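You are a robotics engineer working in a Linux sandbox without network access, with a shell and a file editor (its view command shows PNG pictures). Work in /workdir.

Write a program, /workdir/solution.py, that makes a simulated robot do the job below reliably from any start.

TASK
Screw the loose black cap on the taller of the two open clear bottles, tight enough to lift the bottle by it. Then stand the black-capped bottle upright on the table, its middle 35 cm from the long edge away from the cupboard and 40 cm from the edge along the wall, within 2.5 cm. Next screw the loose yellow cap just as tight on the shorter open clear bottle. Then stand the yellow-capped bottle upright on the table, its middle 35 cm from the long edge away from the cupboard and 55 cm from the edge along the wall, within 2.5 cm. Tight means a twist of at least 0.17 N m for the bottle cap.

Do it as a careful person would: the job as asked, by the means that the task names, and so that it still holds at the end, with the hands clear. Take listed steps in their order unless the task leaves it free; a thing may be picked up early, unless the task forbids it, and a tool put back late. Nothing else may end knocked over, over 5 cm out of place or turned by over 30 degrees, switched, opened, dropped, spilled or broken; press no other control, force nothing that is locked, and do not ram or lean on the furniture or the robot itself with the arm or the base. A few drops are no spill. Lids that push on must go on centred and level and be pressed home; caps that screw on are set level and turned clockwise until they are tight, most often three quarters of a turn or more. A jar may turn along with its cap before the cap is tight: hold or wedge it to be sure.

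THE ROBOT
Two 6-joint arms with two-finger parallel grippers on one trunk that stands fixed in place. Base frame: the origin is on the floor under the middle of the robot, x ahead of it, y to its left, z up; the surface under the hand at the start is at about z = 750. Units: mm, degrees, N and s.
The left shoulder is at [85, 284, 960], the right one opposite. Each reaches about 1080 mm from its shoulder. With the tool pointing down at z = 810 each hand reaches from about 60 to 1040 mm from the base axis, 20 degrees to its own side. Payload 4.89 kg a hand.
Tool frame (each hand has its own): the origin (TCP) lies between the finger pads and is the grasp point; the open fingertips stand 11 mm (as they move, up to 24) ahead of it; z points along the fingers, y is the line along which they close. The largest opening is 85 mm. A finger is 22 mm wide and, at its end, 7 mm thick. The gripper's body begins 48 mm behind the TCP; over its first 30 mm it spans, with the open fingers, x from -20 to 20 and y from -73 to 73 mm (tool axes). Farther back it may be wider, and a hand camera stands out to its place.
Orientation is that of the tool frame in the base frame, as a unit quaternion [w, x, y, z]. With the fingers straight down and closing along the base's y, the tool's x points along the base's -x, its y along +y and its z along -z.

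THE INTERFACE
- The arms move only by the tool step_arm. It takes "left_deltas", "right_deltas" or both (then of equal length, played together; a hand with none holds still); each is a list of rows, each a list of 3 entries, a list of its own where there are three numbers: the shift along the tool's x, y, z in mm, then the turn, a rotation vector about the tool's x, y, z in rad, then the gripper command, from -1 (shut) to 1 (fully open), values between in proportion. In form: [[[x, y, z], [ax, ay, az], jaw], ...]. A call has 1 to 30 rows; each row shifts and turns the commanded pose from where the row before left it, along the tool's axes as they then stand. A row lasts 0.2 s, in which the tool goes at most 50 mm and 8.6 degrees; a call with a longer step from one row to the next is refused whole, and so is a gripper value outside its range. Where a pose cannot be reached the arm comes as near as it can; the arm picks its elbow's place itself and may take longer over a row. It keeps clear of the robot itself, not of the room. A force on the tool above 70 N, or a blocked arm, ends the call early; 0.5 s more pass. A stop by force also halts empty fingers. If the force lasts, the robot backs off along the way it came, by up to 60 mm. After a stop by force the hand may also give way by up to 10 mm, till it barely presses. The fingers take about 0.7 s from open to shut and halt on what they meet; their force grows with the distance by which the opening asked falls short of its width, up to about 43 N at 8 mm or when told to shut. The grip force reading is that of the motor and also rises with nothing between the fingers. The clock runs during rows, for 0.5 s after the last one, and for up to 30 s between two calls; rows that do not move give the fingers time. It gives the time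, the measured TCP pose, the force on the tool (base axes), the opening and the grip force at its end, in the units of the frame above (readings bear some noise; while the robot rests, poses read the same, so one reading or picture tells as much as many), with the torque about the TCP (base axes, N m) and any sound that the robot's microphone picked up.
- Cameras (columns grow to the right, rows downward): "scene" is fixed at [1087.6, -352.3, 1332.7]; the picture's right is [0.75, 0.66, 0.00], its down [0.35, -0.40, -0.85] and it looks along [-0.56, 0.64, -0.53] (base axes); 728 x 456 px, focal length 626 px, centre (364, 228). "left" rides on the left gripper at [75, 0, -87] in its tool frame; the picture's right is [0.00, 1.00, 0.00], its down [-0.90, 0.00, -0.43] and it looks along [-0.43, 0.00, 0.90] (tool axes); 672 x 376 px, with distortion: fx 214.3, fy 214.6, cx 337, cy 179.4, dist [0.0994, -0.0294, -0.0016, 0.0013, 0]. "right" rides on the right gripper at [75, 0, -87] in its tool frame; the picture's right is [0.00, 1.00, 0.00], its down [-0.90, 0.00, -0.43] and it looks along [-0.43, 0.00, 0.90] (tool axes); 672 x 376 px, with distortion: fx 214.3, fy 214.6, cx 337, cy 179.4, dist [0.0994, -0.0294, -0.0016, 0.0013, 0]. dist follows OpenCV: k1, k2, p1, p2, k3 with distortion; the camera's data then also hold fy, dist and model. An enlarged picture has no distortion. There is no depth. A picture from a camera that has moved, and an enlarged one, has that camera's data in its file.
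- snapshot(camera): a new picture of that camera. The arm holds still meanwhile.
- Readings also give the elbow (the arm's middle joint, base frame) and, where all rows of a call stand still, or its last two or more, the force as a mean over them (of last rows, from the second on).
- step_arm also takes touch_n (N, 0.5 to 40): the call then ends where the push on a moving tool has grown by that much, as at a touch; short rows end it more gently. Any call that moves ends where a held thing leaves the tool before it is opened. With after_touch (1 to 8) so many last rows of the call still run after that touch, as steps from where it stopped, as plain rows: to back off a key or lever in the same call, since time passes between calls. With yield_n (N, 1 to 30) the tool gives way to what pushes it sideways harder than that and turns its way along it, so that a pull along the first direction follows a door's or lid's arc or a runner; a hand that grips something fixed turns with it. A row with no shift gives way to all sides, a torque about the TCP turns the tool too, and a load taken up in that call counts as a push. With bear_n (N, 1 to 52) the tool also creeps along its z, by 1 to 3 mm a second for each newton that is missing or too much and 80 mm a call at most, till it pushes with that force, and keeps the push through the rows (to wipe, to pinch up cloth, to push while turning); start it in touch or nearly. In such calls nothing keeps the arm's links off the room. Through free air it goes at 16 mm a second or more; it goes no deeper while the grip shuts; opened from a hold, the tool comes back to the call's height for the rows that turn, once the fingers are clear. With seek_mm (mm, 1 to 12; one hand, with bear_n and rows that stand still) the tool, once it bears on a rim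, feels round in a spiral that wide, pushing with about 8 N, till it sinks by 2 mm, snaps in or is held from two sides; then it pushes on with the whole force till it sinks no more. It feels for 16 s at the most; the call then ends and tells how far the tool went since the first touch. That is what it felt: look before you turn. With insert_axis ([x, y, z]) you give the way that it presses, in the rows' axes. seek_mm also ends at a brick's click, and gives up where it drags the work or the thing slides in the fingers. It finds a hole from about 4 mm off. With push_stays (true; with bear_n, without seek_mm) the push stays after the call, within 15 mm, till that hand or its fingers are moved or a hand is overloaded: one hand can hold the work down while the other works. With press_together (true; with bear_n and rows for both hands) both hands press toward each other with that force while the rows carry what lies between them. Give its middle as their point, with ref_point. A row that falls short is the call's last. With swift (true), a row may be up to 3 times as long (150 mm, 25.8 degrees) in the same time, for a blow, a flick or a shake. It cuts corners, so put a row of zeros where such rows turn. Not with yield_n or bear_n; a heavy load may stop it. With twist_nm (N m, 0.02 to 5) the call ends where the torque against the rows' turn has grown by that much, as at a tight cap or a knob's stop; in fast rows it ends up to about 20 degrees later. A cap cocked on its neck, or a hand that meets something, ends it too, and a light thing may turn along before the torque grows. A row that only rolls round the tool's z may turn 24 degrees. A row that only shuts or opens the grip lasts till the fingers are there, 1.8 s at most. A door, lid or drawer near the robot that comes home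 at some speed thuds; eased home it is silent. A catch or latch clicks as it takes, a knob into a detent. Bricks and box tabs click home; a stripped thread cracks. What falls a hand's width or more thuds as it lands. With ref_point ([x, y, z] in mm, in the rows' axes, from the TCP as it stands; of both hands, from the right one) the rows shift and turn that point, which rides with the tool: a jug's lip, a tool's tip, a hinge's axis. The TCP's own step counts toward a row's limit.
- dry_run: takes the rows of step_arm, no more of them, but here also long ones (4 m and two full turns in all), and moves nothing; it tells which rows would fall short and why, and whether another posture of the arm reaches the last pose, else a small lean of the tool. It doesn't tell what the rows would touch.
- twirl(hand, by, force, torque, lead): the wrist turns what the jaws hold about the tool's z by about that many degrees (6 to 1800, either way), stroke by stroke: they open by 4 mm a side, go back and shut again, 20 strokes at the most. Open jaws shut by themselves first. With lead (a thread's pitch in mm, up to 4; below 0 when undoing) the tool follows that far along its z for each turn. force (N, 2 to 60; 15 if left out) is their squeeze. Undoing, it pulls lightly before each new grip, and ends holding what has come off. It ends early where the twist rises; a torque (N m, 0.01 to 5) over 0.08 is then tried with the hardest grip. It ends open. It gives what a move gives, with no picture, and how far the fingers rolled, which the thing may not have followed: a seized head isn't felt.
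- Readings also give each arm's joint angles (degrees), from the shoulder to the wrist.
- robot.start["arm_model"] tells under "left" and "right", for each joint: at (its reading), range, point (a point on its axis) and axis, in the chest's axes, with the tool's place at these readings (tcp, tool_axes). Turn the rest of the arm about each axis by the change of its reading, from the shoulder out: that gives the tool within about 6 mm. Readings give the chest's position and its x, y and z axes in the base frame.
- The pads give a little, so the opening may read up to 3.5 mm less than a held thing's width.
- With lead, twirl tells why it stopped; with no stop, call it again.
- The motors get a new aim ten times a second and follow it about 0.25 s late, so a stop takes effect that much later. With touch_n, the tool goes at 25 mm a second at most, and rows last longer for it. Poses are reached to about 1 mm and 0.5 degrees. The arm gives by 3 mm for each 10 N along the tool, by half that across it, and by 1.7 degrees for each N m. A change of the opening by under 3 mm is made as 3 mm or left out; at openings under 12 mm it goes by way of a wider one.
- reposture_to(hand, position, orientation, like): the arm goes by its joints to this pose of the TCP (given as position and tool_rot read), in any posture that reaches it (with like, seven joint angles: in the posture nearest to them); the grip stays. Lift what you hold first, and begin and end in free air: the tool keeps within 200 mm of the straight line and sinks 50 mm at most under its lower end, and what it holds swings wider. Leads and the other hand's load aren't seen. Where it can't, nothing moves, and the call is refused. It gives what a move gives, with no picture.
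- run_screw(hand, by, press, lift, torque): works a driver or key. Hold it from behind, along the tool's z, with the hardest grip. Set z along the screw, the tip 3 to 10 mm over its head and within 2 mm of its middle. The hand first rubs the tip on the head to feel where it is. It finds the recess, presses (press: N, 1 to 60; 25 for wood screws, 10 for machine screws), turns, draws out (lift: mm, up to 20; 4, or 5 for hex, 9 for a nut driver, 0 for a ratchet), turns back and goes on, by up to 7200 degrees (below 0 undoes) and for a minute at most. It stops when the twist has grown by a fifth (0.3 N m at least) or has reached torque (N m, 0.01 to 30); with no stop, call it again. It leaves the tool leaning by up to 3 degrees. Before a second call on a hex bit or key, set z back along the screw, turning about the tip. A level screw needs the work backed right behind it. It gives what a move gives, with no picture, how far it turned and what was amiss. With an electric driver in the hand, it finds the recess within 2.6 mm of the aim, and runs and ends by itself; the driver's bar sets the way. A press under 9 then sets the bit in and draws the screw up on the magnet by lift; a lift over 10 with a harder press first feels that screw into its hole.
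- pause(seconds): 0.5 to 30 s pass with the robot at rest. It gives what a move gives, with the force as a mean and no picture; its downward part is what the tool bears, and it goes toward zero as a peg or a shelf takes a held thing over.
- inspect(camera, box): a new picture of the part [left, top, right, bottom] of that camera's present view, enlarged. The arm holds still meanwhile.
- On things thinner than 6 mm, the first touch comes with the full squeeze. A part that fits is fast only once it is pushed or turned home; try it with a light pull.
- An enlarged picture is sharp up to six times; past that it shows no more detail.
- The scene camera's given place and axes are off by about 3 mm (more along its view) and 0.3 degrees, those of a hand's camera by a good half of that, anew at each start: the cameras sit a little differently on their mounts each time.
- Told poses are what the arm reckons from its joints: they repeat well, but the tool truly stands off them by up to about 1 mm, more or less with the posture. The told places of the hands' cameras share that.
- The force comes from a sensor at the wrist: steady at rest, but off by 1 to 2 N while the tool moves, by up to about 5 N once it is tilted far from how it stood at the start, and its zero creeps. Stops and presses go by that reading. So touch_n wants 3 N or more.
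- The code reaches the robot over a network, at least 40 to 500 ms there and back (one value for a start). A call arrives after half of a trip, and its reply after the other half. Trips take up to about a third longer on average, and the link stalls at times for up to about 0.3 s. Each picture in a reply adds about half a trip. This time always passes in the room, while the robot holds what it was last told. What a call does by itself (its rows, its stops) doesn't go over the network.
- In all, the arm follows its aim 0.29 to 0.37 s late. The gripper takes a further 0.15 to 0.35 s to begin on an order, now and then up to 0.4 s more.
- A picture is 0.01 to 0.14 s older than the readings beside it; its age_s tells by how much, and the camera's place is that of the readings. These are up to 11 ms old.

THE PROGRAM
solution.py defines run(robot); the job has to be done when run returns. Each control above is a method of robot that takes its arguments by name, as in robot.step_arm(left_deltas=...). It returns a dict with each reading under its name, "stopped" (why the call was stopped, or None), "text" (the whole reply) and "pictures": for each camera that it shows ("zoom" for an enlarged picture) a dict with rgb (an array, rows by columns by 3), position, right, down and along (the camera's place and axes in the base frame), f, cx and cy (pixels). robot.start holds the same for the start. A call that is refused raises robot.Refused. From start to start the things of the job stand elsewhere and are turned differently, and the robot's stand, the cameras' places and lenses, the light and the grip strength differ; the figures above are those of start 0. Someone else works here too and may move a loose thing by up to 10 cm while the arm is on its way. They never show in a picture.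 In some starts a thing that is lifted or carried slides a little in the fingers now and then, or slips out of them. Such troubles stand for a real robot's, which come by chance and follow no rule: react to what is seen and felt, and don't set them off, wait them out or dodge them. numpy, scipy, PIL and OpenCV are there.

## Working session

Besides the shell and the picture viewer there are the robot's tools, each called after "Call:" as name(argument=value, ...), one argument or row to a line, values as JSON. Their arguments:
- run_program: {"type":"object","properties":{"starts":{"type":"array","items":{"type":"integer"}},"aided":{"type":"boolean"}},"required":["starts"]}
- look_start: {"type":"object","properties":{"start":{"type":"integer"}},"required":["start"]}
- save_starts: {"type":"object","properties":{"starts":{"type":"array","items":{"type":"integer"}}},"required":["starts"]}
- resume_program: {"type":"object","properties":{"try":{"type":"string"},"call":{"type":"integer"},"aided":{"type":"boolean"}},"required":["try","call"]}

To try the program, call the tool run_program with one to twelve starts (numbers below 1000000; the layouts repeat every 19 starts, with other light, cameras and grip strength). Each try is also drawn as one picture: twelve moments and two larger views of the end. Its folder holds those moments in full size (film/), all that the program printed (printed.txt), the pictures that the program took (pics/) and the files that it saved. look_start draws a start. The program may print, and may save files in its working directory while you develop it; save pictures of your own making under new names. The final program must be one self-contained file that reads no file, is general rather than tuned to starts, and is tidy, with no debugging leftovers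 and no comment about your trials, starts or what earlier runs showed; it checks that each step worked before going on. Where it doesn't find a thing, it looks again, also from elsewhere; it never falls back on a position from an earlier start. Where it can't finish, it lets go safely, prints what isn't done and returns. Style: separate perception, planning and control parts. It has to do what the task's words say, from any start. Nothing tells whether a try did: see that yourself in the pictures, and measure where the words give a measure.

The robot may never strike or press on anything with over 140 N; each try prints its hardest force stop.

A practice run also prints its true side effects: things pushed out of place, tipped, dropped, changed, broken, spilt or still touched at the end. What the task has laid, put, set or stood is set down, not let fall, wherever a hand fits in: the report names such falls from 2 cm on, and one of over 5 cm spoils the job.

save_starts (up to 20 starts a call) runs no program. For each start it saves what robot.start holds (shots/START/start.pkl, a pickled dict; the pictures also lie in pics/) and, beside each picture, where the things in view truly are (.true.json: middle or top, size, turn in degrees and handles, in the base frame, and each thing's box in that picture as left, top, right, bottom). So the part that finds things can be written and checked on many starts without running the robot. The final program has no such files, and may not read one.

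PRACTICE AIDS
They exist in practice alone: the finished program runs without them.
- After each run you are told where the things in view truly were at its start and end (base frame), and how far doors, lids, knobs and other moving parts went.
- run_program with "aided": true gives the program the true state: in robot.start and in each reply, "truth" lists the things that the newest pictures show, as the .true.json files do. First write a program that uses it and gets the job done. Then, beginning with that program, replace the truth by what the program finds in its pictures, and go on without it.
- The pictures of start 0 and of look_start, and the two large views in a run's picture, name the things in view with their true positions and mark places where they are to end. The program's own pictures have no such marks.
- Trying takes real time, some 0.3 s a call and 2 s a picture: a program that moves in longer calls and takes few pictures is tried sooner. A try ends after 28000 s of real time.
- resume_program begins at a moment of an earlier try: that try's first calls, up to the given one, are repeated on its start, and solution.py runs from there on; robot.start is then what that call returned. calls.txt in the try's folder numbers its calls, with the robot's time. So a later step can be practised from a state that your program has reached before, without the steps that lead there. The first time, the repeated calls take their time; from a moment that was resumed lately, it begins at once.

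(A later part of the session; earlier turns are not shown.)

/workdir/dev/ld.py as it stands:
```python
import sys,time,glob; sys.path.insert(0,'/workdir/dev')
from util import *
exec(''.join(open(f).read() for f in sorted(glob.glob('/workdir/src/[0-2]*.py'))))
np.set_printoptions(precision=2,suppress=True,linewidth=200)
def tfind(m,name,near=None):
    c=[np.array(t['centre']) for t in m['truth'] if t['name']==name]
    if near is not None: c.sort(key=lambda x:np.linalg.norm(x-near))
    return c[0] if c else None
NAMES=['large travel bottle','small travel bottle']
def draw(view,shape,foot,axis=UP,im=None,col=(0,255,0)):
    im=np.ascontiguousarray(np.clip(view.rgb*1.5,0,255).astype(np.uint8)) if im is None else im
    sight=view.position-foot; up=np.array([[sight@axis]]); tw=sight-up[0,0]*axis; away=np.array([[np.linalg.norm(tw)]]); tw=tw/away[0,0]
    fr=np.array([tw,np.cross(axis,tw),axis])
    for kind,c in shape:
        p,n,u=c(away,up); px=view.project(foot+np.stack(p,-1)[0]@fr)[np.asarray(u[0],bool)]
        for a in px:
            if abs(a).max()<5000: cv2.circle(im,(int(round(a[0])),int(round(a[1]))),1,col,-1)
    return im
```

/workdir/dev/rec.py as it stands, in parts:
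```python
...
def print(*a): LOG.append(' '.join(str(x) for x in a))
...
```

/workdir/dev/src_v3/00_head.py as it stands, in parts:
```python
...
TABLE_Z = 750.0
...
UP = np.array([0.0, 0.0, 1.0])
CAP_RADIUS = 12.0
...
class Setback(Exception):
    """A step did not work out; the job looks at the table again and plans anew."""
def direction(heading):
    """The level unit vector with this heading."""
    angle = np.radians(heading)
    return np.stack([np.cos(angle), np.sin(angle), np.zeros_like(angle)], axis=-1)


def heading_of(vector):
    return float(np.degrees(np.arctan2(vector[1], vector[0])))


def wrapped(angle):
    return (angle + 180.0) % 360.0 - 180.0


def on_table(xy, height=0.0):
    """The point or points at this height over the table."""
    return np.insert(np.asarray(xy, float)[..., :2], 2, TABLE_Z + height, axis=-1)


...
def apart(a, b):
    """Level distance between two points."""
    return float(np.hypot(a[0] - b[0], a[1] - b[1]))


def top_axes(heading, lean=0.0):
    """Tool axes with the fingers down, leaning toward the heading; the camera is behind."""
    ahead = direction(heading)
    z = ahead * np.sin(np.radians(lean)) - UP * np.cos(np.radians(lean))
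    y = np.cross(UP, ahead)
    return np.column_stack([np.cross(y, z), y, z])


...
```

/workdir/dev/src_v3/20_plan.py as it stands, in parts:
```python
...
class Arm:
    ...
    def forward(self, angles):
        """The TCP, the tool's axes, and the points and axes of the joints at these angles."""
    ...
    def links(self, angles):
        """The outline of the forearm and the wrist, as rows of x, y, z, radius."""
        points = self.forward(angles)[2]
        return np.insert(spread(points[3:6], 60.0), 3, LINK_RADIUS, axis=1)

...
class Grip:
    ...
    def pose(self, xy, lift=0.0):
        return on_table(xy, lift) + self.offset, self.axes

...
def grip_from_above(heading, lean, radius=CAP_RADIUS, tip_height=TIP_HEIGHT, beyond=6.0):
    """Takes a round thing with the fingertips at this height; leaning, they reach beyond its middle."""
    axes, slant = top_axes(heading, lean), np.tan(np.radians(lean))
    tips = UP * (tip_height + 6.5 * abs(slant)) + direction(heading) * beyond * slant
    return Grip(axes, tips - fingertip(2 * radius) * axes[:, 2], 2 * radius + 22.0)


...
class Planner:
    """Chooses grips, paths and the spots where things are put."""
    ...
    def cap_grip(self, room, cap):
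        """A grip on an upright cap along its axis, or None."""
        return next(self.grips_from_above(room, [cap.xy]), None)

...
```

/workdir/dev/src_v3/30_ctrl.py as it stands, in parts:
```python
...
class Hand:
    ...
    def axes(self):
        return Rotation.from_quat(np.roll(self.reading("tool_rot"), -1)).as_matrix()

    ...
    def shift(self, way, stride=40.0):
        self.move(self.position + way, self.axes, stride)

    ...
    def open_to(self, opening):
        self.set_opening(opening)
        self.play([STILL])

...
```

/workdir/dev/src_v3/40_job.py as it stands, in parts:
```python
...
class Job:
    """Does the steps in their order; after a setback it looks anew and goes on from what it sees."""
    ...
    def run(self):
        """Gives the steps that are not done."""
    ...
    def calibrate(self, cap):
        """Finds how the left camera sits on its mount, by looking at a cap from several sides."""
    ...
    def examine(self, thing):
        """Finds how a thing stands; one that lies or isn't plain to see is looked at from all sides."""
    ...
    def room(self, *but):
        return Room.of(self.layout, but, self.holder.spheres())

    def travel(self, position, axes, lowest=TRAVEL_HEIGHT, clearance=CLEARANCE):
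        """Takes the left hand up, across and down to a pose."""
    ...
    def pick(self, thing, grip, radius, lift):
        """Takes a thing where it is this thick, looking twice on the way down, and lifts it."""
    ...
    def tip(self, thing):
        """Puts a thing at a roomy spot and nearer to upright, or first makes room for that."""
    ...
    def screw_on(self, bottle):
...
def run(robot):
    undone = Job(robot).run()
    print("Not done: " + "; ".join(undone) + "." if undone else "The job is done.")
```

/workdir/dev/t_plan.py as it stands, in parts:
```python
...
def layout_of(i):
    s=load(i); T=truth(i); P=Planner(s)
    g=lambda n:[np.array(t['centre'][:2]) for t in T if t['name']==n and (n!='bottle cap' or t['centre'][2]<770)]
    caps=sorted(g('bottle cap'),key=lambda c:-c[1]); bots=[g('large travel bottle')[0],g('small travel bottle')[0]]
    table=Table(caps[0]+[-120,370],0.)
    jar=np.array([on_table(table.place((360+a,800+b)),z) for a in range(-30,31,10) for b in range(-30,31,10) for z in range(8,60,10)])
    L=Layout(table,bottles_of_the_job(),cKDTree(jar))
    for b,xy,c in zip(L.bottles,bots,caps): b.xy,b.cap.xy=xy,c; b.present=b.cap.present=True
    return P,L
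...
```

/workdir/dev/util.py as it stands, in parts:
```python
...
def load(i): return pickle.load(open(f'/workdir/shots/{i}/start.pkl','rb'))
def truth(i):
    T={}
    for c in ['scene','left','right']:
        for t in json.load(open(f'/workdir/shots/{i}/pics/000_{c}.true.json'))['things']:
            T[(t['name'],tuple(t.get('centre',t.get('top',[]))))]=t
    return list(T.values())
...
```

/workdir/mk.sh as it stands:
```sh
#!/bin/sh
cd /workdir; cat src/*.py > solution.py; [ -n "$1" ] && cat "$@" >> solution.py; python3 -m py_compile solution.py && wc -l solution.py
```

```bash
cd /workdir && cat > dev/x1.py <<'EOF'


# ---- practice only: arranges bad states, then lets the job go on ----
def _quarter(job,thing,heading,before,after,spot,final):
    grip=grip_from_above(heading,before,thing.radius,beyond=0.1*thing.length if thing.lying else 6.0)
    turn=top_axes(final,after)@grip.axes.T
    moved=replace(thing,xy=np.array(spot),axis=turn@thing.axis)
    plan=grip,(moved.middle+turn@(grip.pose(thing.xy)[0]-thing.middle),turn@grip.axes),moved
    old=job.planner.righting; job.planner.righting=lambda *a:plan
    try: job.tip(thing)
    finally: del job.planner.righting
def _push_over(job,b,heading):
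    top=job.top; top.open_to(0); d=direction(heading); h=wrapped(heading) if abs(wrapped(heading))<100 else wrapped(heading+180)
    job.travel(on_table(b.xy,b.length+10)-50*d,top_axes(h)); top.shift(b.length*0.55*d+40*d,stride=8); top.shift(60*UP)
def _drop(job,cap,height,lean,spot):
    grip=job.planner.cap_grip(job.room(cap),cap); job.pick(cap,grip,CAP_RADIUS,30)
    job.travel(on_table(spot,height+20),top_axes(0,lean),TABLE_Z); job.top.open_to(60); job.top.shift(40*UP)
def sc_caps(job):
    k,y=[b.cap for b in job.bottles]; o=job.planner.outward
    _quarter(job,k,o(k.xy)+90,45,-45,k.xy+[0,20],o(k.xy)+90); job.examine(k); print('  ARRANGED',k.axis)
    _quarter(job,y,o(y.xy)+90,45,-45,y.xy,o(y.xy)+90); job.examine(y); print('  ARRANGED',y.axis)
    h=heading_of(y.axis); h=h if abs(wrapped(h))<=95 else h+180; s=np.sign(direction(h)@y.axis)
    t=top_axes(h,-45)@top_axes(h,45).T; a=45 if (t@y.axis)[2]<0 else -45
    _quarter(job,y,wrapped(h),a,-a,y.xy,o(y.xy)+90); job.examine(y); print('  ARRANGED',y.axis)
def sc_drop(job):
    k,y=[b.cap for b in job.bottles]
    _drop(job,k,100,20,k.xy+[30,0]); _drop(job,y,70,-20,y.xy+[20,0])
def sc_tall(job): _push_over(job,job.bottles[0],100)
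def sc_small(job): _push_over(job,job.bottles[1],170)
def sc_capped(job):
    job.screw_on(job.bottles[0]); _push_over(job,job.bottles[0],150)
def sc_neck(job):
    old=job.turn_tight
    def once(*a):
        job.turn_tight=old; job.bottles[0].capped=False; raise Setback('ARRANGED: cap left on the neck')
    job.turn_tight=once; job.screw_on(job.bottles[0])
def sc_unscrew(job):
    old=job.turn_tight
    def once(*a):
        job.turn_tight=old; old(*a); return False
    job.turn_tight=once; job.screw_on(job.bottles[0])
SC={}
def experiment(robot):
    job=Job(robot); work=job.work
    big=[t for t in robot.start['truth'] if t['name']=='large travel bottle'][0]['centre']
    scenario=SC[min(SC,key=lambda k:apart(k,big))]
    def first(attempt):
        job.work=work; job.calibrate(job.bottles[1].cap); print('  SCENARIO',scenario.__name__); scenario(job); raise Setback('ARRANGED')
    job.work=first
    undone=job.run(); print("Not done: %s"%undone if undone else "The job is done.")
EOF
cd dev; python3 -c "
from util import *
for i in range(19):
    T=truth(i); print(i,[(t['name'][:5],t['centre'][:2]) for t in T if t['name'] in('large travel bottle','small travel bottle')],[t['top'][:2] for t in T if t['name']=='table top'])
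"
```

```text
0 [('large', [853.0, 219.0]), ('small', [712.0, 3.0])] [[1000.0, 25.0]]
1 [('large', [754.0, 178.0]), ('small', [803.0, -40.0])] [[950.0, -25.0]]
2 [('large', [694.0, 219.0]), ('small', [724.0, -21.0])] [[1000.0, 25.0]]
3 [('large', [701.0, 175.0]), ('small', [829.0, -73.0])] [[1000.0, -25.0]]
4 [('large', [883.0, 234.0]), ('small', [877.0, 51.0])] [[1050.0, 25.0]]
5 [('large', [704.0, 171.0]), ('small', [773.0, -33.0])] [[950.0, -25.0]]
6 [('large', [754.0, 182.0]), ('small', [810.0, 1.0])] [[1000.0, -25.0]]
7 [('large', [771.0, 157.0]), ('small', [793.0, -16.0])] [[1000.0, -25.0]]
8 [('large', [828.0, 160.0]), ('small', [789.0, -89.0])] [[1050.0, -25.0]]
9 [('large', [757.0, 162.0]), ('small', [805.0, -27.0])] [[1000.0, 25.0]]
10 [('large', [750.0, 165.0]), ('small', [788.0, 32.0])] [[1000.0, -25.0]]
11 [('large', [798.0, 220.0]), ('small', [816.0, 74.0])] [[1000.0, 25.0]]
12 [('large', [753.0, 174.0]), ('small', [786.0, 4.0])] [[1000.0, 25.0]]
13 [('large', [802.0, 95.0]), ('small', [734.0, -80.0])] []
14 [('large', [781.0, 130.0]), ('small', [680.0, 1.0])] [[1000.0, -25.0]]
15 [('large', [818.0, 153.0]), ('small', [840.0, -41.0])] [[1050.0, 25.0]]
16 [('large', [718.0, 196.0]), ('small', [707.0, -89.0])] [[1000.0, -25.0]]
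17 [('large', [673.0, 124.0]), ('small', [716.0, -48.0])] [[1000.0, -25.0]]
18 [('large', [822.0, 240.0]), ('small', [790.0, -5.0])] [[1000.0, 25.0]]
```

```bash
cd /workdir && sed -i 's/^SC={}/SC={(853,219):sc_caps,(694,219):sc_drop,(701,175):sc_tall,(704,171):sc_small,(883,234):sc_capped,(771,157):sc_neck,(828,160):sc_unscrew}/' dev/x1.py && ./mk.sh dev/x1.py dev/rec.py
```

```text
1610 solution.py
```

Call:
run_program(
  starts=[0,2,3,5,4,7,8],
  aided=true,
)

```text
start 0: the program ran to its end; ended at 900 s after 455 calls; force stops 0; side effects: none; picture: runs/013_start0/film.png
truly, at the start (base frame, mm): large travel bottle middle [853.0, 219.0, 803.0], turned 122.0 degrees; table top top [1000.0, 25.0, 750.0], turned 0.0 degrees; small travel bottle middle [712.0, 3.0, 785.0], turned -39.0 degrees; bottle cap middle [650.0, 280.0, 758.0], turned 0.0 degrees; bottle cap middle [650.0, 110.0, 758.0], turned 0.0 degrees
truly, at the end (base frame, mm): large travel bottle middle [881.0, 251.0, 803.0], turned 120.0 degrees; table top top [1000.0, 25.0, 750.0], turned 0.0 degrees; small travel bottle middle [881.0, 102.0, 785.0], turned -39.0 degrees; bottle cap middle [881.0, 102.0, 816.0], turned 115.0 degrees; jar lid middle [890.0, -150.0, 779.0], turned 0.0 degrees; travel jar middle [890.0, -150.0, 766.0], turned 0.0 degrees; bottle cap middle [900.0, -280.0, 831.0], turned -85.0 degrees; medium travel bottle middle [900.0, -280.0, 793.0], turned -85.0 degrees; bottle cap middle [881.0, 251.0, 851.0], turned 131.0 degrees; kitchen scale tare button middle [854.0, -515.0, 769.0], slid to -0.0 (shut 0.0, open 2.0)
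truly, parts that move: kitchen scale tare button slides from 0 (shut) to 2 (open) mm: -0 at the start, -0 to -0 on the way, -0 at the end; white spray button slides from 0 (shut) to 5 (open) mm: -0 at the start, -0 to -0 on the way, -0 at the end; blue spray button slides from 0 (shut) to 5 (open) mm: -0 at the start, -0 to -0 on the way, -0 at the end
['ARRANGED.', 'The job is done.'] 897.6

start 2: the program ran to its end; ended at 553 s after 373 calls; force stops 0; side effects: none; picture: runs/013_start2/film.png
truly, at the start (base frame, mm): large travel bottle middle [694.0, 219.0, 803.0], turned -116.0 degrees; table top top [1000.0, 25.0, 750.0], turned 0.0 degrees; small travel bottle middle [724.0, -21.0, 785.0], turned -159.0 degrees; bottle cap middle [650.0, 280.0, 758.0], turned 0.0 degrees; bottle cap middle [650.0, 110.0, 758.0], turned 0.0 degrees; bottle cap middle [900.0, -280.0, 831.0], turned -85.0 degrees; jar lid middle [890.0, -150.0, 779.0], turned 0.0 degrees; travel jar middle [890.0, -150.0, 766.0], turned 0.0 degrees; medium travel bottle middle [900.0, -280.0, 793.0], turned -85.0 degrees
truly, at the end (base frame, mm): large travel bottle middle [882.0, 251.0, 803.0], turned -119.0 degrees; table top top [1000.0, 25.0, 750.0], turned 0.0 degrees; small travel bottle middle [881.0, 103.0, 785.0], turned -157.0 degrees; bottle cap middle [881.0, 103.0, 816.0], turned -123.0 degrees; jar lid middle [890.0, -150.0, 779.0], turned 0.0 degrees; travel jar middle [890.0, -150.0, 766.0], turned 0.0 degrees; bottle cap middle [900.0, -280.0, 831.0], turned -85.0 degrees; medium travel bottle middle [900.0, -280.0, 793.0], turned -85.0 degrees; bottle cap middle [882.0, 251.0, 851.0], turned 72.0 degrees; kitchen scale tare button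 middle [854.0, -515.0, 769.0], slid to -0.0 (shut 0.0, open 2.0)
truly, parts that move: kitchen scale tare button slides from 0 (shut) to 2 (open) mm: -0 at the start, -0 to -0 on the way, -0 at the end; white spray button slides from 0 (shut) to 5 (open) mm: -0 at the start, -0 to -0 on the way, -0 at the end; blue spray button slides from 0 (shut) to 5 (open) mm: -0 at the start, -0 to -0 on the way, -0 at the end; pump swivel turns from 0 (shut) to 360 (open) degrees: 0 at the start, 0 to 0 on the way, 0 at the end; soap pump slides from 0 (shut) to 11 (open) mm: -0 at the start, -0 to -0 on the way, -0 at the end
['ARRANGED.', 'The job is done.'] 552.5

start 3: the program ran to its end; ended at 1837 s after 1049 calls; force stops 0; side effects: travel tipped; picture: runs/013_start3/film.png
truly, at the start (base frame, mm): large travel bottle middle [701.0, 175.0, 803.0], turned 23.0 degrees; table top top [1000.0, -25.0, 750.0], turned 0.0 degrees; small travel bottle middle [829.0, -73.0, 785.0], turned 151.0 degrees; bottle cap middle [650.0, 230.0, 758.0], turned 0.0 degrees; jar lid middle [890.0, -200.0, 779.0], turned 0.0 degrees; bottle cap middle [650.0, 60.0, 758.0], turned 0.0 degrees; bottle cap middle [900.0, -330.0, 831.0], turned -85.0 degrees; travel jar middle [890.0, -200.0, 766.0], turned 0.0 degrees; medium travel bottle middle [900.0, -330.0, 793.0], turned -85.0 degrees; bottle cap middle [990.0, -335.0, 831.0], turned -95.0 degrees
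truly, at the end (base frame, mm): large travel bottle middle [690.0, 224.0, 770.0], turned 12.0 degrees; table top top [1000.0, -25.0, 750.0], turned 0.0 degrees; small travel bottle middle [829.0, -73.0, 785.0], turned 151.0 degrees; bottle cap middle [650.0, 230.0, 758.0], turned 0.0 degrees; bottle cap middle [900.0, -330.0, 831.0], turned -85.0 degrees; jar lid middle [890.0, -200.0, 779.0], turned 0.0 degrees; medium travel bottle middle [900.0, -330.0, 793.0], turned -85.0 degrees; bottle cap middle [650.0, 60.0, 758.0], turned 0.0 degrees; travel jar middle [890.0, -200.0, 766.0], turned 0.0 degrees
truly, parts that move: white spray button slides from 0 (shut) to 5 (open) mm: -0 at the start, -0 to -0 on the way, -0 at the end; blue spray button slides from 0 (shut) to 5 (open) mm: -0 at the start, -0 to -0 on the way, -0 at the end
['the taller bottle is out of reach.', 'the taller bottle is out of reach.', 'the taller bottle is not where it was seen.', 'the taller bottle is out of reach.', 'the taller bottle is out of reach.', "Not done: ['screwing on the black cap', 'screwing on the yellow cap', 'standing the taller bottle at"] 1836.8

start 5: the program ran to its end; ended at 547 s after 323 calls; force stops 0; side effects: none; picture: runs/013_start5/film.png
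truly, at the start (base frame, mm): large travel bottle middle [704.0, 171.0, 803.0], turned -61.0 degrees; table top top [950.0, -25.0, 750.0], turned 0.0 degrees; small travel bottle middle [773.0, -33.0, 785.0], turned -23.0 degrees; bottle cap middle [600.0, 60.0, 758.0], turned 0.0 degrees; jar lid middle [840.0, -200.0, 779.0], turned 0.0 degrees; bottle cap middle [600.0, 230.0, 758.0], turned 0.0 degrees; white spray button middle [949.0, 446.0, 859.0], slid to -0.0 (shut 0.0, open 5.0); spray hood middle [949.0, 446.0, 856.0], turned -25.0 degrees; travel jar middle [840.0, -200.0, 766.0], turned 0.0 degrees; bottle cap middle [850.0, -330.0, 831.0], turned -85.0 degrees; spray top middle [949.0, 446.0, 803.0], turned -25.0 degrees; medium travel bottle middle [850.0, -330.0, 793.0], turned -85.0 degrees; slim spray bottle middle [949.0, 446.0, 795.0], turned -25.0 degrees; blue spray button middle [1011.0, 436.0, 874.0], slid to -0.0 (shut 0.0, open 5.0); spray top middle [1011.0, 436.0, 811.0], turned 20.0 degrees; bottle cap middle [940.0, -335.0, 831.0], turned -95.0 degrees
truly, at the end (base frame, mm): large travel bottle middle [837.0, 203.0, 803.0], turned -63.0 degrees; table top top [950.0, -25.0, 750.0], turned 0.0 degrees; small travel bottle middle [836.0, 53.0, 785.0], turned -27.0 degrees; bottle cap middle [836.0, 53.0, 816.0], turned 108.0 degrees; bottle cap middle [850.0, -330.0, 831.0], turned -85.0 degrees; bottle cap middle [837.0, 203.0, 851.0], turned 128.0 degrees; jar lid middle [840.0, -200.0, 779.0], turned 0.0 degrees; medium travel bottle middle [850.0, -330.0, 793.0], turned -85.0 degrees; travel jar middle [840.0, -200.0, 766.0], turned 0.0 degrees; bottle cap middle [940.0, -335.0, 831.0], turned -95.0 degrees; kitchen scale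 tare button middle [804.0, -565.0, 769.0], slid to -0.0 (shut 0.0, open 2.0); sponge middle [970.0, -200.0, 766.0]; medium travel bottle middle [940.0, -335.0, 793.0], turned -95.0 degrees
truly, parts that move: white spray button slides from 0 (shut) to 5 (open) mm: -0 at the start, -0 to -0 on the way, -0 at the end; blue spray button slides from 0 (shut) to 5 (open) mm: -0 at the start, -0 to -0 on the way, -0 at the end; kitchen scale tare button slides from 0 (shut) to 2 (open) mm: -0 at the start, -0 to -0 on the way, -0 at the end; pump swivel turns from 0 (shut) to 360 (open) degrees: 0 at the start, 0 to 0 on the way, 0 at the end; soap pump slides from 0 (shut) to 11 (open) mm: -0 at the start, -0 to -0 on the way, -0 at the end
['ARRANGED.', 'The job is done.'] 545.9

start 4: the program ran to its end; ended at 2131 s after 1151 calls; force stops 0; side effects: travel tipped; picture: runs/013_start4/film.png
truly, at the start (base frame, mm): large travel bottle middle [883.0, 234.0, 803.0], turned 157.0 degrees; table top top [1050.0, 25.0, 750.0], turned 0.0 degrees; small travel bottle middle [877.0, 51.0, 785.0], turned -147.0 degrees; bottle cap middle [700.0, 280.0, 758.0], turned 0.0 degrees; bottle cap middle [700.0, 110.0, 758.0], turned 0.0 degrees
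truly, at the end (base frame, mm): large travel bottle middle [885.0, 423.0, 770.0], turned -130.0 degrees; table top top [1050.0, 25.0, 750.0], turned 0.0 degrees; small travel bottle middle [877.0, 51.0, 785.0], turned -147.0 degrees; bottle cap middle [950.0, -280.0, 831.0], turned -85.0 degrees; bottle cap middle [700.0, 110.0, 758.0], turned 0.0 degrees
truly, parts that move: white spray button slides from 0 (shut) to 5 (open) mm: -0 at the start, -0 to -0 on the way, -0 at the end; blue spray button slides from 0 (shut) to 5 (open) mm: -0 at the start, -0 to -0 on the way, -0 at the end; soap pump slides from 0 (shut) to 11 (open) mm: -0 at the start, -0 to -0 on the way, -0 at the end; pump swivel turns from 0 (shut) to 360 (open) degrees: 0 at the start, 0 to 0 on the way, 0 at the end
['the left hand was stopped: stopped in row 22 (left hand): the arm was blocked (forearm on something ', 'the left hand was stopped: stopped in row 22 (left hand): the arm was blocked (forearm on something ', 'the left hand was stopped: stopped in row 22 (left hand): the arm was blocked (forearm on something ', 'the left hand was stopped: stopped in row 22 (left hand): the arm was blocked (forearm on something ', 'the left hand was stopped: stopped in row 22 (left hand): the arm was blocked (forearm on something ', "Not done: ['screwing on the yellow cap', 'standing the taller bottle at its place', 'standing the sh"] 2131.0

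start 7: the program ran to its end; ended at 545 s after 355 calls; force stops 0; side effects: none; picture: runs/013_start7/film.png
truly, at the start (base frame, mm): large travel bottle middle [771.0, 157.0, 803.0], turned 30.0 degrees; table top top [1000.0, -25.0, 750.0], turned 0.0 degrees; small travel bottle middle [793.0, -16.0, 785.0], turned -172.0 degrees; bottle cap middle [650.0, 230.0, 758.0], turned 0.0 degrees; bottle cap middle [650.0, 60.0, 758.0], turned 0.0 degrees; jar lid middle [890.0, -200.0, 779.0], turned 0.0 degrees; bottle cap middle [900.0, -330.0, 831.0], turned -85.0 degrees; travel jar middle [890.0, -200.0, 766.0], turned 0.0 degrees; white spray button middle [999.0, 446.0, 859.0], slid to -0.0 (shut 0.0, open 5.0); spray hood middle [999.0, 446.0, 856.0], turned -25.0 degrees; medium travel bottle middle [900.0, -330.0, 793.0], turned -85.0 degrees; spray top middle [999.0, 446.0, 803.0], turned -25.0 degrees; slim spray bottle middle [999.0, 446.0, 795.0], turned -25.0 degrees; blue spray button middle [1061.0, 436.0, 874.0], slid to -0.0 (shut 0.0, open 5.0); bottle cap middle [990.0, -335.0, 831.0], turned -95.0 degrees; spray top middle [1061.0, 436.0, 811.0], turned 20.0 degrees
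truly, at the end (base frame, mm): large travel bottle middle [882.0, 203.0, 803.0], turned 29.0 degrees; table top top [1000.0, -25.0, 750.0], turned 0.0 degrees; small travel bottle middle [880.0, 55.0, 785.0], turned -173.0 degrees; bottle cap middle [880.0, 55.0, 816.0], turned 108.0 degrees; bottle cap middle [882.0, 203.0, 851.0], turned 94.0 degrees; jar lid middle [890.0, -200.0, 779.0], turned 0.0 degrees; bottle cap middle [900.0, -330.0, 831.0], turned -85.0 degrees; travel jar middle [890.0, -200.0, 766.0], turned 0.0 degrees; medium travel bottle middle [900.0, -330.0, 793.0], turned -85.0 degrees
truly, parts that move: white spray button slides from 0 (shut) to 5 (open) mm: -0 at the start, -0 to -0 on the way, -0 at the end; blue spray button slides from 0 (shut) to 5 (open) mm: -0 at the start, -0 to -0 on the way, -0 at the end
['ARRANGED: cap left on the neck.', 'The job is done.'] 544.7

start 8: the program ran to its end; ended at 729 s after 476 calls; force stops 0; side effects: none; picture: runs/013_start8/film.png
truly, at the start (base frame, mm): large travel bottle middle [828.0, 160.0, 803.0], turned 55.0 degrees; table top top [1050.0, -25.0, 750.0], turned 0.0 degrees; small travel bottle middle [789.0, -89.0, 785.0], turned 7.0 degrees; bottle cap middle [700.0, 230.0, 758.0], turned 0.0 degrees; bottle cap middle [700.0, 60.0, 758.0], turned 0.0 degrees; bottle cap middle [950.0, -330.0, 831.0], turned -85.0 degrees; jar lid middle [940.0, -200.0, 779.0], turned 0.0 degrees; travel jar middle [940.0, -200.0, 766.0], turned 0.0 degrees; white spray button middle [1049.0, 446.0, 859.0], slid to -0.0 (shut 0.0, open 5.0); spray hood middle [1049.0, 446.0, 856.0], turned -25.0 degrees; medium travel bottle middle [950.0, -330.0, 793.0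], turned -85.0 degrees; spray top middle [1049.0, 446.0, 803.0], turned -25.0 degrees
truly, at the end (base frame, mm): large travel bottle middle [933.0, 205.0, 803.0], turned 53.0 degrees; table top top [1050.0, -25.0, 750.0], turned 0.0 degrees; small travel bottle middle [933.0, 56.0, 785.0], turned 6.0 degrees; bottle cap middle [933.0, 56.0, 816.0], turned 105.0 degrees; bottle cap middle [933.0, 205.0, 851.0], turned -130.0 degrees; jar lid middle [940.0, -200.0, 779.0], turned 0.0 degrees; travel jar middle [940.0, -200.0, 766.0], turned 0.0 degrees; bottle cap middle [950.0, -330.0, 831.0], turned -85.0 degrees
truly, parts that move: white spray button slides from 0 (shut) to 5 (open) mm: -0 at the start, -0 to -0 on the way, -0 at the end; blue spray button slides from 0 (shut) to 5 (open) mm: -0 at the start, -0 to -0 on the way, -0 at the end; soap pump slides from 0 (shut) to 11 (open) mm: -0 at the start, -0 to -0 on the way, -0 at the end
['the black cap did not run true on its thread.', 'The job is done.'] 728.4
```

```bash
cd /workdir && grep -v "run_down\|press_home" runs/013_start0/log.txt | cut -c1-200 | sed -n 6,60p; echo; grep -v "run_down\|press_home" runs/013_start2/log.txt | cut -c1-200 | sed -n 6,40p
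```

```text
  correction [-0.4 -1.1 -1.5]
  SCENARIO sc_caps
   29 pick<tip black cap [0.93, 0.64] [650.  281.3] up hollow 0.00 -0.19 moved [2.3 1.9] err [-0.   1.3] z 758.0 tilt 0
   31 pick<tip black cap [0.87, 0.46] [649.9 280.8] up hollow 0.00 -0.15 moved [-0.1 -0.5] err [-0.1  0.8] z 758.0 tilt 0
   43 examine black cap [0.35, 0.73] [646.7 297.6] 74 hollow 0.00 0.00 moved [-1.  -1.8] err [-0.3  0.6] z 762.0 tilt 90
   45 examine black cap [0.34, 0.79] [646.9 297.4] 76 hollow 0.00 -0.13 moved [ 0.2 -0.2] err [-0.1  0.4] z 762.0 tilt 90
   48 examine black cap [0.35, 0.82] [646.9 297.3] 76 hollow 0.10 -0.11 moved [ 0.  -0.1] err [-0.1  0.3] z 762.0 tilt 90
   48 examine black cap [0.35, 0.82] [646.9 297.3] 75 hollow 0.13 -0.12 moved [0. 0.] err [-0.1  0.3] z 762.0 tilt 90
  ARRANGED [ 0.3  1.  -0. ]
   52 pick<tip yellow cap [0.94, 0.68] [650.1 110.9] up hollow 0.00 -0.22 moved [ 2.2 -0.9] err [0.1 0.9] z 758.0 tilt 0
   54 pick<tip yellow cap [0.92, 0.49] [650.3 111.4] up hollow 0.00 -0.25 moved [0.2 0.5] err [0.3 1.4] z 758.0 tilt 0
   68 examine yellow cap [0.34, 0.79] [644.3 109.8] -118 hollow 0.00 0.00 moved [-3.6 -2.1] err [-0.7  0.8] z 762.0 tilt 90
   70 examine yellow cap [0.28, 0.86] [644.6 109.6] 62 hollow 0.00 -0.06 moved [ 0.3 -0.2] err [-0.4  0.6] z 762.0 tilt 90
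   73 examine yellow cap [0.27, 0.88] [644.6 109.5] 61 hollow 0.00 -0.06 moved [ 0.  -0.1] err [-0.4  0.5] z 762.0 tilt 90
   73 examine yellow cap [0.27, 0.86] [644.5 109.3] 61 hollow -0.07 -0.09 moved [-0.1 -0.2] err [-0.5  0.3] z 762.0 tilt 90
  ARRANGED [ 0.5  0.9 -0. ]
   76 pick<tip yellow cap [0.68, 0.96] [645.6 110.3] 62 hollow 0.24 0.00 moved [1. 1.] err [0.6 1.3] z 762.0 tilt 90
   78 pick<tip yellow cap [0.46, 0.89] [645.5 109.9] 63 hollow 0.40 0.00 moved [-0.1 -0.4] err [0.5 0.9] z 762.0 tilt 90
   92 examine yellow cap [0.73, 0.61] [644.4 109.3] down hollow 0.98 0.00 moved [-0.1  0. ] err [0.4 0.3] z 758.0 tilt 180
  ARRANGED [-0. -0. -1.]
Looking again: ARRANGED.
      taller bottle  [850.2 219.6] [([850, 220], 0.4, 'dar')]
      shorter bottle  [708.    4.4] [([708, 4], 0.43, 'dar'), ([997, 497], 0.24, 'dar'), ([648, 117], 0.19, 'dar')]
      black cap  [647.6 299.3] [([640, 109], 0.82, 'yel'), ([648, 299], 0.63, 'dar'), ([995, 492], 0.39, 'dar'), ([746, 4], 0.34, 'dar')]
      yellow cap  [640.4 109.3] [([640, 109], 0.82, 'yel'), ([995, 492], 0.39, 'dar'), ([640, 314], 0.38, 'dar'), ([640, 284], 0.36, 'dar')]
   111 layout t 203.5 [529.7 651.7] 0.07 capped [False, False] 7778
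   113 examine<right<ready_cap<screw_on black cap [0.36, 0.75] [646.5 297.7] 74 hollow 0.00 0.00 moved [-1.1 -1.7] err [-0.5  0.7] z 762.0 tilt 90
   115 examine<right<ready_cap<screw_on black cap [0.32, 0.79] [646.5 297.5] 75 hollow 0.00 -0.09 moved [ 0.  -0.2] err [-0.5  0.5] z 762.0 tilt 90
   118 examine<right<ready_cap<screw_on black cap [0.36, 0.81] [646.6 297.3] 75 hollow 0.02 -0.11 moved [ 0.1 -0.2] err [-0.4  0.3] z 762.0 tilt 90
   118 examine<right<ready_cap<screw_on black cap [0.36, 0.81] [646.6 297.3] 75 hollow 0.02 -0.11 moved [0. 0.] err [-0.4  0.3] z 762.0 tilt 90
   righting black cap (array([-104.9,   45. ]), array([-101.3,  -45. ]), array([650.1, 301.9]), array([0., 0., 1.]))
   121 pick<tip<right<ready_cap<screw_on black cap [0.56, 0.82] [646.2 296.7] 77 hollow 0.00 -0.14 moved [-0.4 -0.6] err [-0.8 -0.3] z 762.0 tilt 90
   123 pick<tip<right<ready_cap<screw_on black cap [0.35, 0.86] [646.4 295.9] 76 hollow 0.00 -0.19 moved [ 0.2 -0.7] err [-0.6 -1.1] z 762.0 tilt 90
   135 examine<right<ready_cap<screw_on black cap [0.89, 0.76] [652.4 300.3] up hollow 0.00 -0.29 moved [ 2.2 -1.6] err [-0.6  0.3] z 758.0 tilt 0
   137 pick<carry<ready_bottle<screw_on taller bottle [0.54] [851.5 219.9] up  moved [1.3 0.2] err [-1.5  0.9] z 803.0 tilt 0
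   139 pick<carry<ready_bottle<screw_on taller bottle [0.53] [851.7 219.9] up  moved [0.2 0.1] err [-1.3  0.9] z 803.0 tilt 0
   148 carry<ready_bottle<screw_on taller bottle [0.54] [680.1 211.5] up  moved [-0.1 -0.4] err [-0.9  0.5] z 803.0 tilt 0
   151 take_hold<screw_on taller bottle [0.57] [681.  210.5] up  moved [ 0.9 -1. ] err [ 0.  -0.5] z 803.0 tilt 0
   154 take_hold<screw_on taller bottle [0.37] [680.7 210.7] up  moved [-0.4  0.2] err [-0.3 -0.3] z 803.0 tilt 0
   160 see_neck<screw_on taller bottle [0.39] [681.2 211.3] up  moved [0.5 0.6] err [-0.8  1.3] z 803.0 tilt 0
   163 pick<seat_cap<screw_on black cap [0.87, 0.42] [652.6 300.2] up hollow 0.00 -0.34 moved [ 0.2 -0.1] err [-0.4  0.2] z 758.0 tilt 0
   165 pick<seat_cap<screw_on black cap [0.85, 0.52] [652.8 300.2] up hollow 0.00 -0.48 moved [0.2 0. ] err [-0.2  0.2] z 758.0 tilt 0
   174 held cap [49.2  0.4]
  ! 176 375.9 seat_cap<screw_on step_arm ['the left tool went since the first touch: [-2.9, -3.0, 0.1]'] [678.3, 208.4, 873.4] 23.9 37.2
   176 seat_cap [-2.9 -2.9 -8.8]
   250 turn_tight (True, 362)
The black cap is tight.
   260 pick<carry<stand taller bottle [0.61] [681.4 210.4] up  moved [ 0.2 -0.8] err [-0.6  0.4] z 803.0 tilt 0
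   262 pick<carry<stand taller bottle [0.65] [681.3 210.5] up  moved [-0.2  0.1] err [-0.7  0.5] z 803.0 tilt 0
   271 carry<stand taller bottle [0.68] [880.2 251.8] up  moved [ 0.  -0.3] err [-0.8  0.8] z 803.0 tilt 0
The taller bottle stands at its place.
   273 examine<right<ready_cap<screw_on yellow cap [0.8, 0.58] [644.6 109. ] down hollow 0.81 0.00 moved [ 4.2 -0.3] err [0.6 0. ] z 758.0 tilt 180
   righting yellow cap (array([62., 45.]), array([ 62., -45.]), array([620.4, 121.8]), array([-0.5, -0.9, -0. ]))
   276 pick<tip<right<ready_cap<screw_on yellow cap [0.93, 0.67] [644.8 109.8] down hollow 0.28 0.00 moved [0.2 0.8] err [0.8 0.8] z 758.0 tilt 180
   278 pick<tip<right<ready_cap<screw_on yellow cap [0.81, 0.47] [645.  110.1] down hollow 0.56 0.00 moved [0.2 0.2] err [1.  1.1] z 758.0 tilt 180

  correction [-1.1  0.3  4.4]
  SCENARIO sc_drop
   29 pick black cap [0.83, 0.42] [649.5 280.4] up hollow 0.00 -0.30 moved [ 0.9 -2.3] err [-0.5  0.4] z 758.0 tilt 0
   31 pick black cap [0.86, 0.47] [650.  280.5] up hollow 0.00 -0.34 moved [0.5 0.1] err [-0.   0.5] z 758.0 tilt 0
   41 pick yellow cap [0.95, 0.41] [650.2 110. ] up hollow 0.00 -0.23 moved [ 1.9 -0.2] err [ 0.2 -0. ] z 758.0 tilt 0
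   43 pick yellow cap [0.94, 0.49] [650.  110.3] up hollow 0.00 -0.28 moved [-0.2  0.3] err [0.  0.3] z 758.0 tilt 0
Looking again: ARRANGED.
      taller bottle  [693.5 217.6] [([693, 218], 0.37, 'dar')]
      shorter bottle  [725.5 -19.9] [([725, -20], 0.45, 'dar'), ([653, 118], 0.23, 'dar')]
      black cap  [721.1 282.6] [([651, 113], 0.82, 'yel'), ([721, 283], 0.66, 'dar'), ([721, 8], 0.35, 'dar'), ([928, -148], 0.34, 'oth')]
      yellow cap  [650.8 112.7] [([651, 113], 0.82, 'yel'), ([721, 8], 0.35, 'dar'), ([714, 268], 0.35, 'dar'), ([928, -148], 0.34, 'oth')]
   68 layout t 81.6 [531.8 653. ] -0.11 capped [False, False] 7251
   70 examine<right<ready_cap<screw_on black cap [0.88, 0.75] [721.8 281.5] up hollow 0.00 -0.24 moved [ 0.8 -1. ] err [-0.2  0.5] z 758.0 tilt 0
   73 take_hold<screw_on taller bottle [0.57] [694.4 217.1] up  moved [ 0.9 -0.5] err [ 0.4 -1.9] z 803.0 tilt 0
   76 take_hold<screw_on taller bottle [0.38] [696.2 217.6] up  moved [1.8 0.5] err [ 2.2 -1.4] z 803.0 tilt 0
   82 see_neck<screw_on taller bottle [0.47] [695. 218.] up  moved [-1.1  0.4] err [0. 0.] z 803.0 tilt 0
   85 pick<seat_cap<screw_on black cap [0.84, 0.42] [721.9 281.6] up hollow 0.00 -0.23 moved [0.  0.1] err [-0.1  0.6] z 758.0 tilt 0
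   87 pick<seat_cap<screw_on black cap [0.85, 0.54] [721.7 281.6] up hollow 0.00 -0.17 moved [-0.2  0. ] err [-0.3  0.6] z 758.0 tilt 0
   95 held cap [51.5  0. ]
   96 seat_cap [ 0.3  0.2 -9. ]
   166 turn_tight (True, 362)
The black cap is tight.
   176 pick<carry<stand taller bottle [0.6] [695.  217.7] up  moved [ 0.  -0.3] err [0.  0.7] z 803.0 tilt 0
   178 pick<carry<stand taller bottle [0.69] [694.8 218. ] up  moved [-0.2  0.2] err [-0.2  1. ] z 803.0 tilt 0
   187 carry<stand taller bottle [0.68] [881.6 251.4] up  moved [ 0.6 -0.8] err [-0.4  0.4] z 803.0 tilt 0
The taller bottle stands at its place.
   189 examine<right<ready_cap<screw_on yellow cap [0.82, 0.67] [652.  113.9] down hollow 0.75 0.00 moved [1.2 1.2] err [ 1.  -0.1] z 758.0 tilt 180
   righting yellow cap (array([63.3, 45. ]), array([ 63.3, -45. ]), array([650.8, 122.7]), array([-0.4, -0.9, -0. ]))
   192 pick<tip<right<ready_cap<screw_on yellow cap [0.96, 0.71] [651.5 115.2] down hollow 0.25 0.00 moved [-0.5  1.3] err [0.5 1.2] z 758.0 tilt 180
   194 pick<tip<right<ready_cap<screw_on yellow cap [0.8, 0.48] [651.3 115. ] down hollow 0.44 0.00 moved [-0.2 -0.2] err [0.3 1. ] z 758.0 tilt 180
   206 examine<right<ready_cap<screw_on yellow cap [0.27, 0.85] [662.  120.4] -119 hollow 0.00 0.00 moved [11.3 -2.4] err [0.  0.4] z 762.0 tilt 90
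   208 examine<right<ready_cap<screw_on yellow cap [0.32, 0.88] [662.1 120.3] -119 hollow 0.26 0.00 moved [ 0.1 -0.1] err [0.1 0.3] z 762.0 tilt 90
   211 examine<right<ready_cap<screw_on yellow cap [0.34, 0.89] [662.2 120.3] -118 hollow 0.24 -0.21 moved [0.1 0. ] err [0.2 0.3] z 762.0 tilt 90
   211 examine<right<ready_cap<screw_on yellow cap [0.34, 0.89] [662.2 120.3] -118 hollow 0.24 -0.21 moved [0. 0.] err [0.2 0.3] z 762.0 tilt 90
   righting yellow cap (array([61.6, 45. ]), array([ 63.3, -45. ]), array([650.8, 122.7]), array([ 0., -0.,  1.]))
```

```bash
cd /workdir && cut -c1-200 runs/013_start3/log.txt | sed -n 6,36p; echo; cut -c1-200 runs/013_start5/log.txt | sed -n 6,30p; echo;  grep -v "run_down\|press_home" runs/013_start4/log.txt | cut -c1-330 | sed -n 22,44p
```

```text
  correction [ 0.3  0.3 -2.1]
  SCENARIO sc_tall
Looking again: ARRANGED.
      taller bottle  False [([893, -200], 0.21, 'dar')]
      shorter bottle  [830.7 -73. ] [([831, -73], 0.46, 'dar'), ([1003, 450], 0.26, 'dar'), ([651, 62], 0.2, 'dar')]
      black cap  [650.7 232. ] [([651, 60], 0.86, 'yel'), ([651, 232], 0.68, 'dar'), ([998, 452], 0.36, 'dar'), ([926, -198], 0.36, 'oth')]
      yellow cap  [650.7  59.5] [([651, 60], 0.86, 'yel'), ([998, 452], 0.36, 'dar'), ([926, -198], 0.36, 'oth')]
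      taller bottle L [695.7 197. ] [([696, 197], 0.67, 'dar'), ([1003, 447], 0.63, 'dar'), ([993, -178], 0.57, 'oth'), ([883, -230], 0.3, 'dar')]
   48 layout t 65.0 [533.2 602. ] 0.0 capped [False, False] 8639
   50 examine<right taller bottle [0.3] [693.1 207.6] -79  moved [-2.6 10.6] err [  3.1 -16.4] z 770.0 tilt 90
   52 examine<right taller bottle [0.36] [689.9 224.4] 101  moved [-3.2 16.8] err [-0.1  0.4] z 770.0 tilt 90
   55 examine<right taller bottle [0.32] [689.9 224.6] 102  moved [0.  0.2] err [-0.1  0.6] z 770.0 tilt 90
   55 examine<right taller bottle [0.32] [689.9 224.7] 102  moved [0.  0.1] err [-0.1  0.7] z 770.0 tilt 90
   righting taller bottle None
Looking again: the taller bottle is out of reach.
      taller bottle  False []
      shorter bottle  [830.7 -73. ] [([831, -73], 0.47, 'dar'), ([1001, 450], 0.21, 'oth')]
      black cap  [650.7 232. ] [([651, 60], 0.86, 'yel'), ([651, 232], 0.71, 'dar'), ([998, 447], 0.39, 'dar'), ([1023, 472], 0.37, 'dar')]
      yellow cap  [650.7  59.5] [([651, 60], 0.86, 'yel'), ([998, 447], 0.39, 'dar'), ([1023, 472], 0.37, 'dar'), ([808, -53], 0.36, 'dar')]
      taller bottle L [695.7 189.5] [([1003, 444], 0.63, 'oth'), ([988, -168], 0.61, 'oth'), ([696, 190], 0.55, 'dar'), ([688, 257], 0.53, 'dar')]
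   74 layout t 110.8 [533.2 602. ] 0.0 capped [False, False] 4188
   76 examine<right taller bottle [0.23] [695.7 189.5] 0  moved [0. 0.] err [  5.7 -34.5] z 770.0 tilt 90
   78 examine<right taller bottle [0.24] [695.7 189.5] 0  moved [0. 0.] err [  5.7 -34.5] z 770.0 tilt 90
   81 examine<right taller bottle [0.19] [695.7 189.5] 0  moved [0. 0.] err [  5.7 -34.5] z 770.0 tilt 90
   81 examine<right taller bottle [0.19] [695.7 189.5] 0  moved [0. 0.] err [  5.7 -34.5] z 770.0 tilt 90
Looking again: the taller bottle is not where it was seen.
      taller bottle  False []
      shorter bottle  [830.7 -73. ] [([831, -73], 0.45, 'dar'), ([1001, 450], 0.25, 'oth')]
      black cap  [650.7 232. ] [([651, 60], 0.82, 'yel'), ([651, 232], 0.67, 'dar'), ([803, -56], 0.36, 'dar')]
      yellow cap  [650.7  59.5] [([651, 60], 0.82, 'yel'), ([803, -56], 0.36, 'dar')]
      taller bottle L [685.7 257. ] [([1003, 447], 0.63, 'oth'), ([993, -176], 0.61, 'oth'), ([696, 184], 0.51, 'dar'), ([686, 257], 0.46, 'dar')]

  correction [-1.   0.1 -2.9]
  SCENARIO sc_small
Looking again: ARRANGED.
      taller bottle  [703.9 173.8] [([704, 174], 0.38, 'dar')]
      shorter bottle  [739.9 -26.5] [([740, -26], 0.41, 'dar'), ([948, 449], 0.22, 'dar'), ([598, 62], 0.2, 'dar')]
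      black cap  [599.3 232.1] [([600, 57], 0.82, 'yel'), ([599, 232], 0.78, 'dar')]
      yellow cap  [600.5  57. ] [([600, 57], 0.82, 'yel'), ([602, 215], 0.4, 'dar')]
   52 layout t 73.3 [489.6 605.4] -0.43 capped [False, False] 6069
   54 examine<right<ready_cap<screw_on black cap [0.87, 0.73] [598.9 230.7] up hollow 0.00 -0.33 moved [-0.4 -1.3] err [-1.1  0.7] z 758.0 tilt 0
   57 take_hold<screw_on taller bottle [0.59] [704.9 171.2] up  moved [ 1.1 -2.6] err [0.9 0.2] z 803.0 tilt 0
   60 take_hold<screw_on taller bottle [0.33] [705.3 171.9] up  moved [0.4 0.7] err [1.3 0.9] z 803.0 tilt 0
   66 see_neck<screw_on taller bottle [0.38] [704.7 171.2] up  moved [-0.6 -0.7] err [-1.3  0.2] z 803.0 tilt 0
   69 pick<seat_cap<screw_on black cap [0.84, 0.41] [599.4 230.5] up hollow 0.00 -0.24 moved [ 0.5 -0.2] err [-0.6  0.5] z 758.0 tilt 0
   71 pick<seat_cap<screw_on black cap [0.87, 0.49] [599.5 230.4] up hollow 0.00 -0.24 moved [ 0.1 -0.1] err [-0.5  0.4] z 758.0 tilt 0
   80 held cap [63.8 -0.9]
  ! 82 144.9 seat_cap<screw_on step_arm ['the left tool went since the first touch: [0.5, 0.0, -9.5]', 'stopped in row 3 (left hand): it sank and bears again, or is held from two sides; the commanded 
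   82 seat_cap [ 0.1  0.1 -9.9]
   90 run_down (False, 0.02, array([-0.6,  0.5,  2.7]))
   98 run_down (False, 0.01, array([2.5, 1.2, 2.1]))
   106 run_down (False, 0.04, array([0.8, 0.5, 2.4]))
   114 run_down (False, 0.01, array([0.5, 0.6, 2.5]))
   120 run_down (True, -0.15, array([1. , 0.6, 1.3]))
   152 press_home (True, 0.45, array([-0.5, -0.3, -0.5]))
   152 turn_tight (True, 362)
The black cap is tight.

Looking again: ARRANGED.
      taller bottle  False []
      shorter bottle  [877.8  52.1] [([878, 52], 0.4, 'dar'), ([1050, 499], 0.22, 'dar')]
      yellow cap  [700.5 110.3] [([700, 110], 0.84, 'yel'), ([1050, 496], 0.39, 'dar'), ([934, -146], 0.36, 'dar')]
      taller bottle L [894.2 427. ] [([894, 427], 0.99, 'dar'), ([1047, 479], 0.76, 'dar'), ([1045, -129], 0.73, 'oth'), ([899, -168], 0.56, 'dar')]
   173 layout t 282.9 [585.1 650.7] -0.23 capped [True, False] 8897
   175 examine<right taller bottle [0.28] [891.7 430.6] 151  moved [-2.6  3.6] err [6.7 7.6] z 770.0 tilt 90
   177 examine<right taller bottle [0.43] [886.5 423.6] 141  moved [-5.2 -7. ] err [1.5 0.6] z 770.0 tilt 90
   180 examine<right taller bottle [0.4] [886.5 423.6] 141  moved [-0. -0.] err [1.5 0.6] z 770.0 tilt 90
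   180 examine<right taller bottle [0.4] [886.4 423.6] 141  moved [-0.   0.1] err [1.4 0.6] z 770.0 tilt 90
   righting taller bottle (array([-39.4,  45. ]), array([ 90., -45.]), array([884.2, 419.5]), array([-0., -0.,  1.]))
  ! 181 317.5 travel<pick<tip<right step_arm ['the left forearm leant on something, up to 20 N', 'stops so far: 1', 'stopped in row 22 (left hand): the arm was blocked (forearm on something outside); the commanded pose is now the measured one'] [883.5, 421.8, 891.5] 61.6 69.6
Looking again: the left hand was stopped: stopped in row 22 (left hand): the arm was blocked (forearm on something outside); the commanded pose is now the measured one.
  ! 182 318.9 clear_hands step_arm ['the left forearm leant on something, up to 15 N', 'stops so far: 1'] [883.4, 420.7, 891.6] 71.5 69.6
  ! 183 320.6 clear_hands step_arm ['the left forearm leant on something, up to 46 N', 'hardest press of base, trunk or arm so far: 35 N', 'stops so far: 1'] [883.2, 420.1, 928.0] 71.5 69.6
  ! 184 321.6 clear_hands step_arm ['the left forearm leant on something, up to 30 N', 'hardest press of base, trunk or arm so far: 35 N', 'stops so far: 1'] [883.6, 419.8, 930.8] 71.5 69.6
  ! 185 324.3 travel<clear_hands step_arm ['the left forearm leant on something, up to 24 N', 'hardest press of base, trunk or arm so far: 35 N', 'stops so far: 1'] [598.5, 333.6, 1131.2] 71.5 69.6
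  ! 186 325.4 travel<clear_hands step_arm ['hardest press of base, trunk or arm so far: 35 N', 'stops so far: 1'] [600.0, 329.4, 1130.2] 71.5 69.6
  ! 187 326.4 park_holder<clear_hands step_arm ['hardest press of base, trunk or arm so far: 35 N', 'stops so far: 1'] [600.1, 329.6, 1130.3] 71.5 69.6
  ! 188 328.8 survey step_arm ['hardest press of base, trunk or arm so far: 35 N', 'stops so far: 1'] [800.5, 280.2, 1100.3] 71.5 69.6
  ! 189 329.8 park_holder<survey step_arm ['hardest press of base, trunk or arm so far: 35 N', 'stops so far: 1'] [800.8, 280.0, 1100.2] 71.5 69.6
  ! 199 336.0 survey step_arm ['hardest press of base, trunk or arm so far: 35 N', 'stops so far: 1'] [698.9, -39.8, 1079.3] 71.5 69.6
      taller bottle  False [([942, -151], 0.2, 'dar')]
```

```bash
cd /workdir/dev && ls ../runs/013_start4 && python3 - <<'EOF'
from ld import *
C=pickle.load(open('../runs/013_start4/calls.pkl','rb')); P=Planner(load(4))
for c in C:
    if c[0] in(181,183):
        a=np.array(c[4]['left_joint angles']); print(a, c[4]['left_elbow']); print(P.top.forward(a)[2].round()); print((P.top.links(a)[:,1]+70).max())
EOF
grep -h "Looking again" ../runs/010_*/log.txt ../runs/011_*/log.txt | cut -c1-110 | sort | uniq -c
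```

```text
calls.pkl
calls.txt
film
film.png
log.txt
meta.pkl
pics
printed.txt
solution.py
[-18.7  43.1   0.   86.8 160.1  58.1 -42.8] [337.0, 506.0, 1269.9]
[[  60.  420.  960.]
 [ 104.  289.  960.]
 [ 104.  289.  960.]
 [ 337.  506. 1270.]
 [ 622.  603. 1019.]
 [ 663.  482. 1019.]
 [ 802.  474.  996.]]
672.805229712917
[-18.7  40.    0.   85.7 155.6  57.8 -42.6] [321.1, 501.1, 1285.0]
[[  60.  420.  960.]
 [ 104.  289.  960.]
 [ 104.  289.  960.]
 [ 321.  501. 1286.]
 [ 623.  603. 1057.]
 [ 663.  483. 1057.]
 [ 803.  473. 1033.]]
672.9341553295461
      5 Looking again: no free way was found for the taller bottle.
      8 Looking again: the black cap is no longer where it was.
      5 Looking again: the cap did not sink onto the neck.
      2 Looking again: the cap has slid in the fingers.
     12 Looking again: the left hand did not get where it was sent.
      1 Looking again: the left hand was stopped: stopped in row 13 (left hand): the held thing left the tool; the com
      1 Looking again: the left hand was stopped: stopped in row 14 (left hand): the held thing left the tool; the com
      1 Looking again: the left hand was stopped: stopped in row 16 (left hand): the held thing left the tool; the com
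      1 Looking again: the left hand was stopped: stopped in row 18 (left hand): the held thing left the tool; the com
      1 Looking again: the left hand was stopped: stopped in row 19 (left hand): the held thing left the tool; the com
      1 Looking again: the left hand was stopped: stopped in row 3 (left hand): the held thing left the tool; the comm
      1 Looking again: the left hand was stopped: stopped in row 6 (left hand): the held thing left the tool; the comm
      4 Looking again: the left hand was stopped: stopped in row 8 (left hand): the held thing left the tool; the comm
     39 Looking again: the taller bottle was not found.
```

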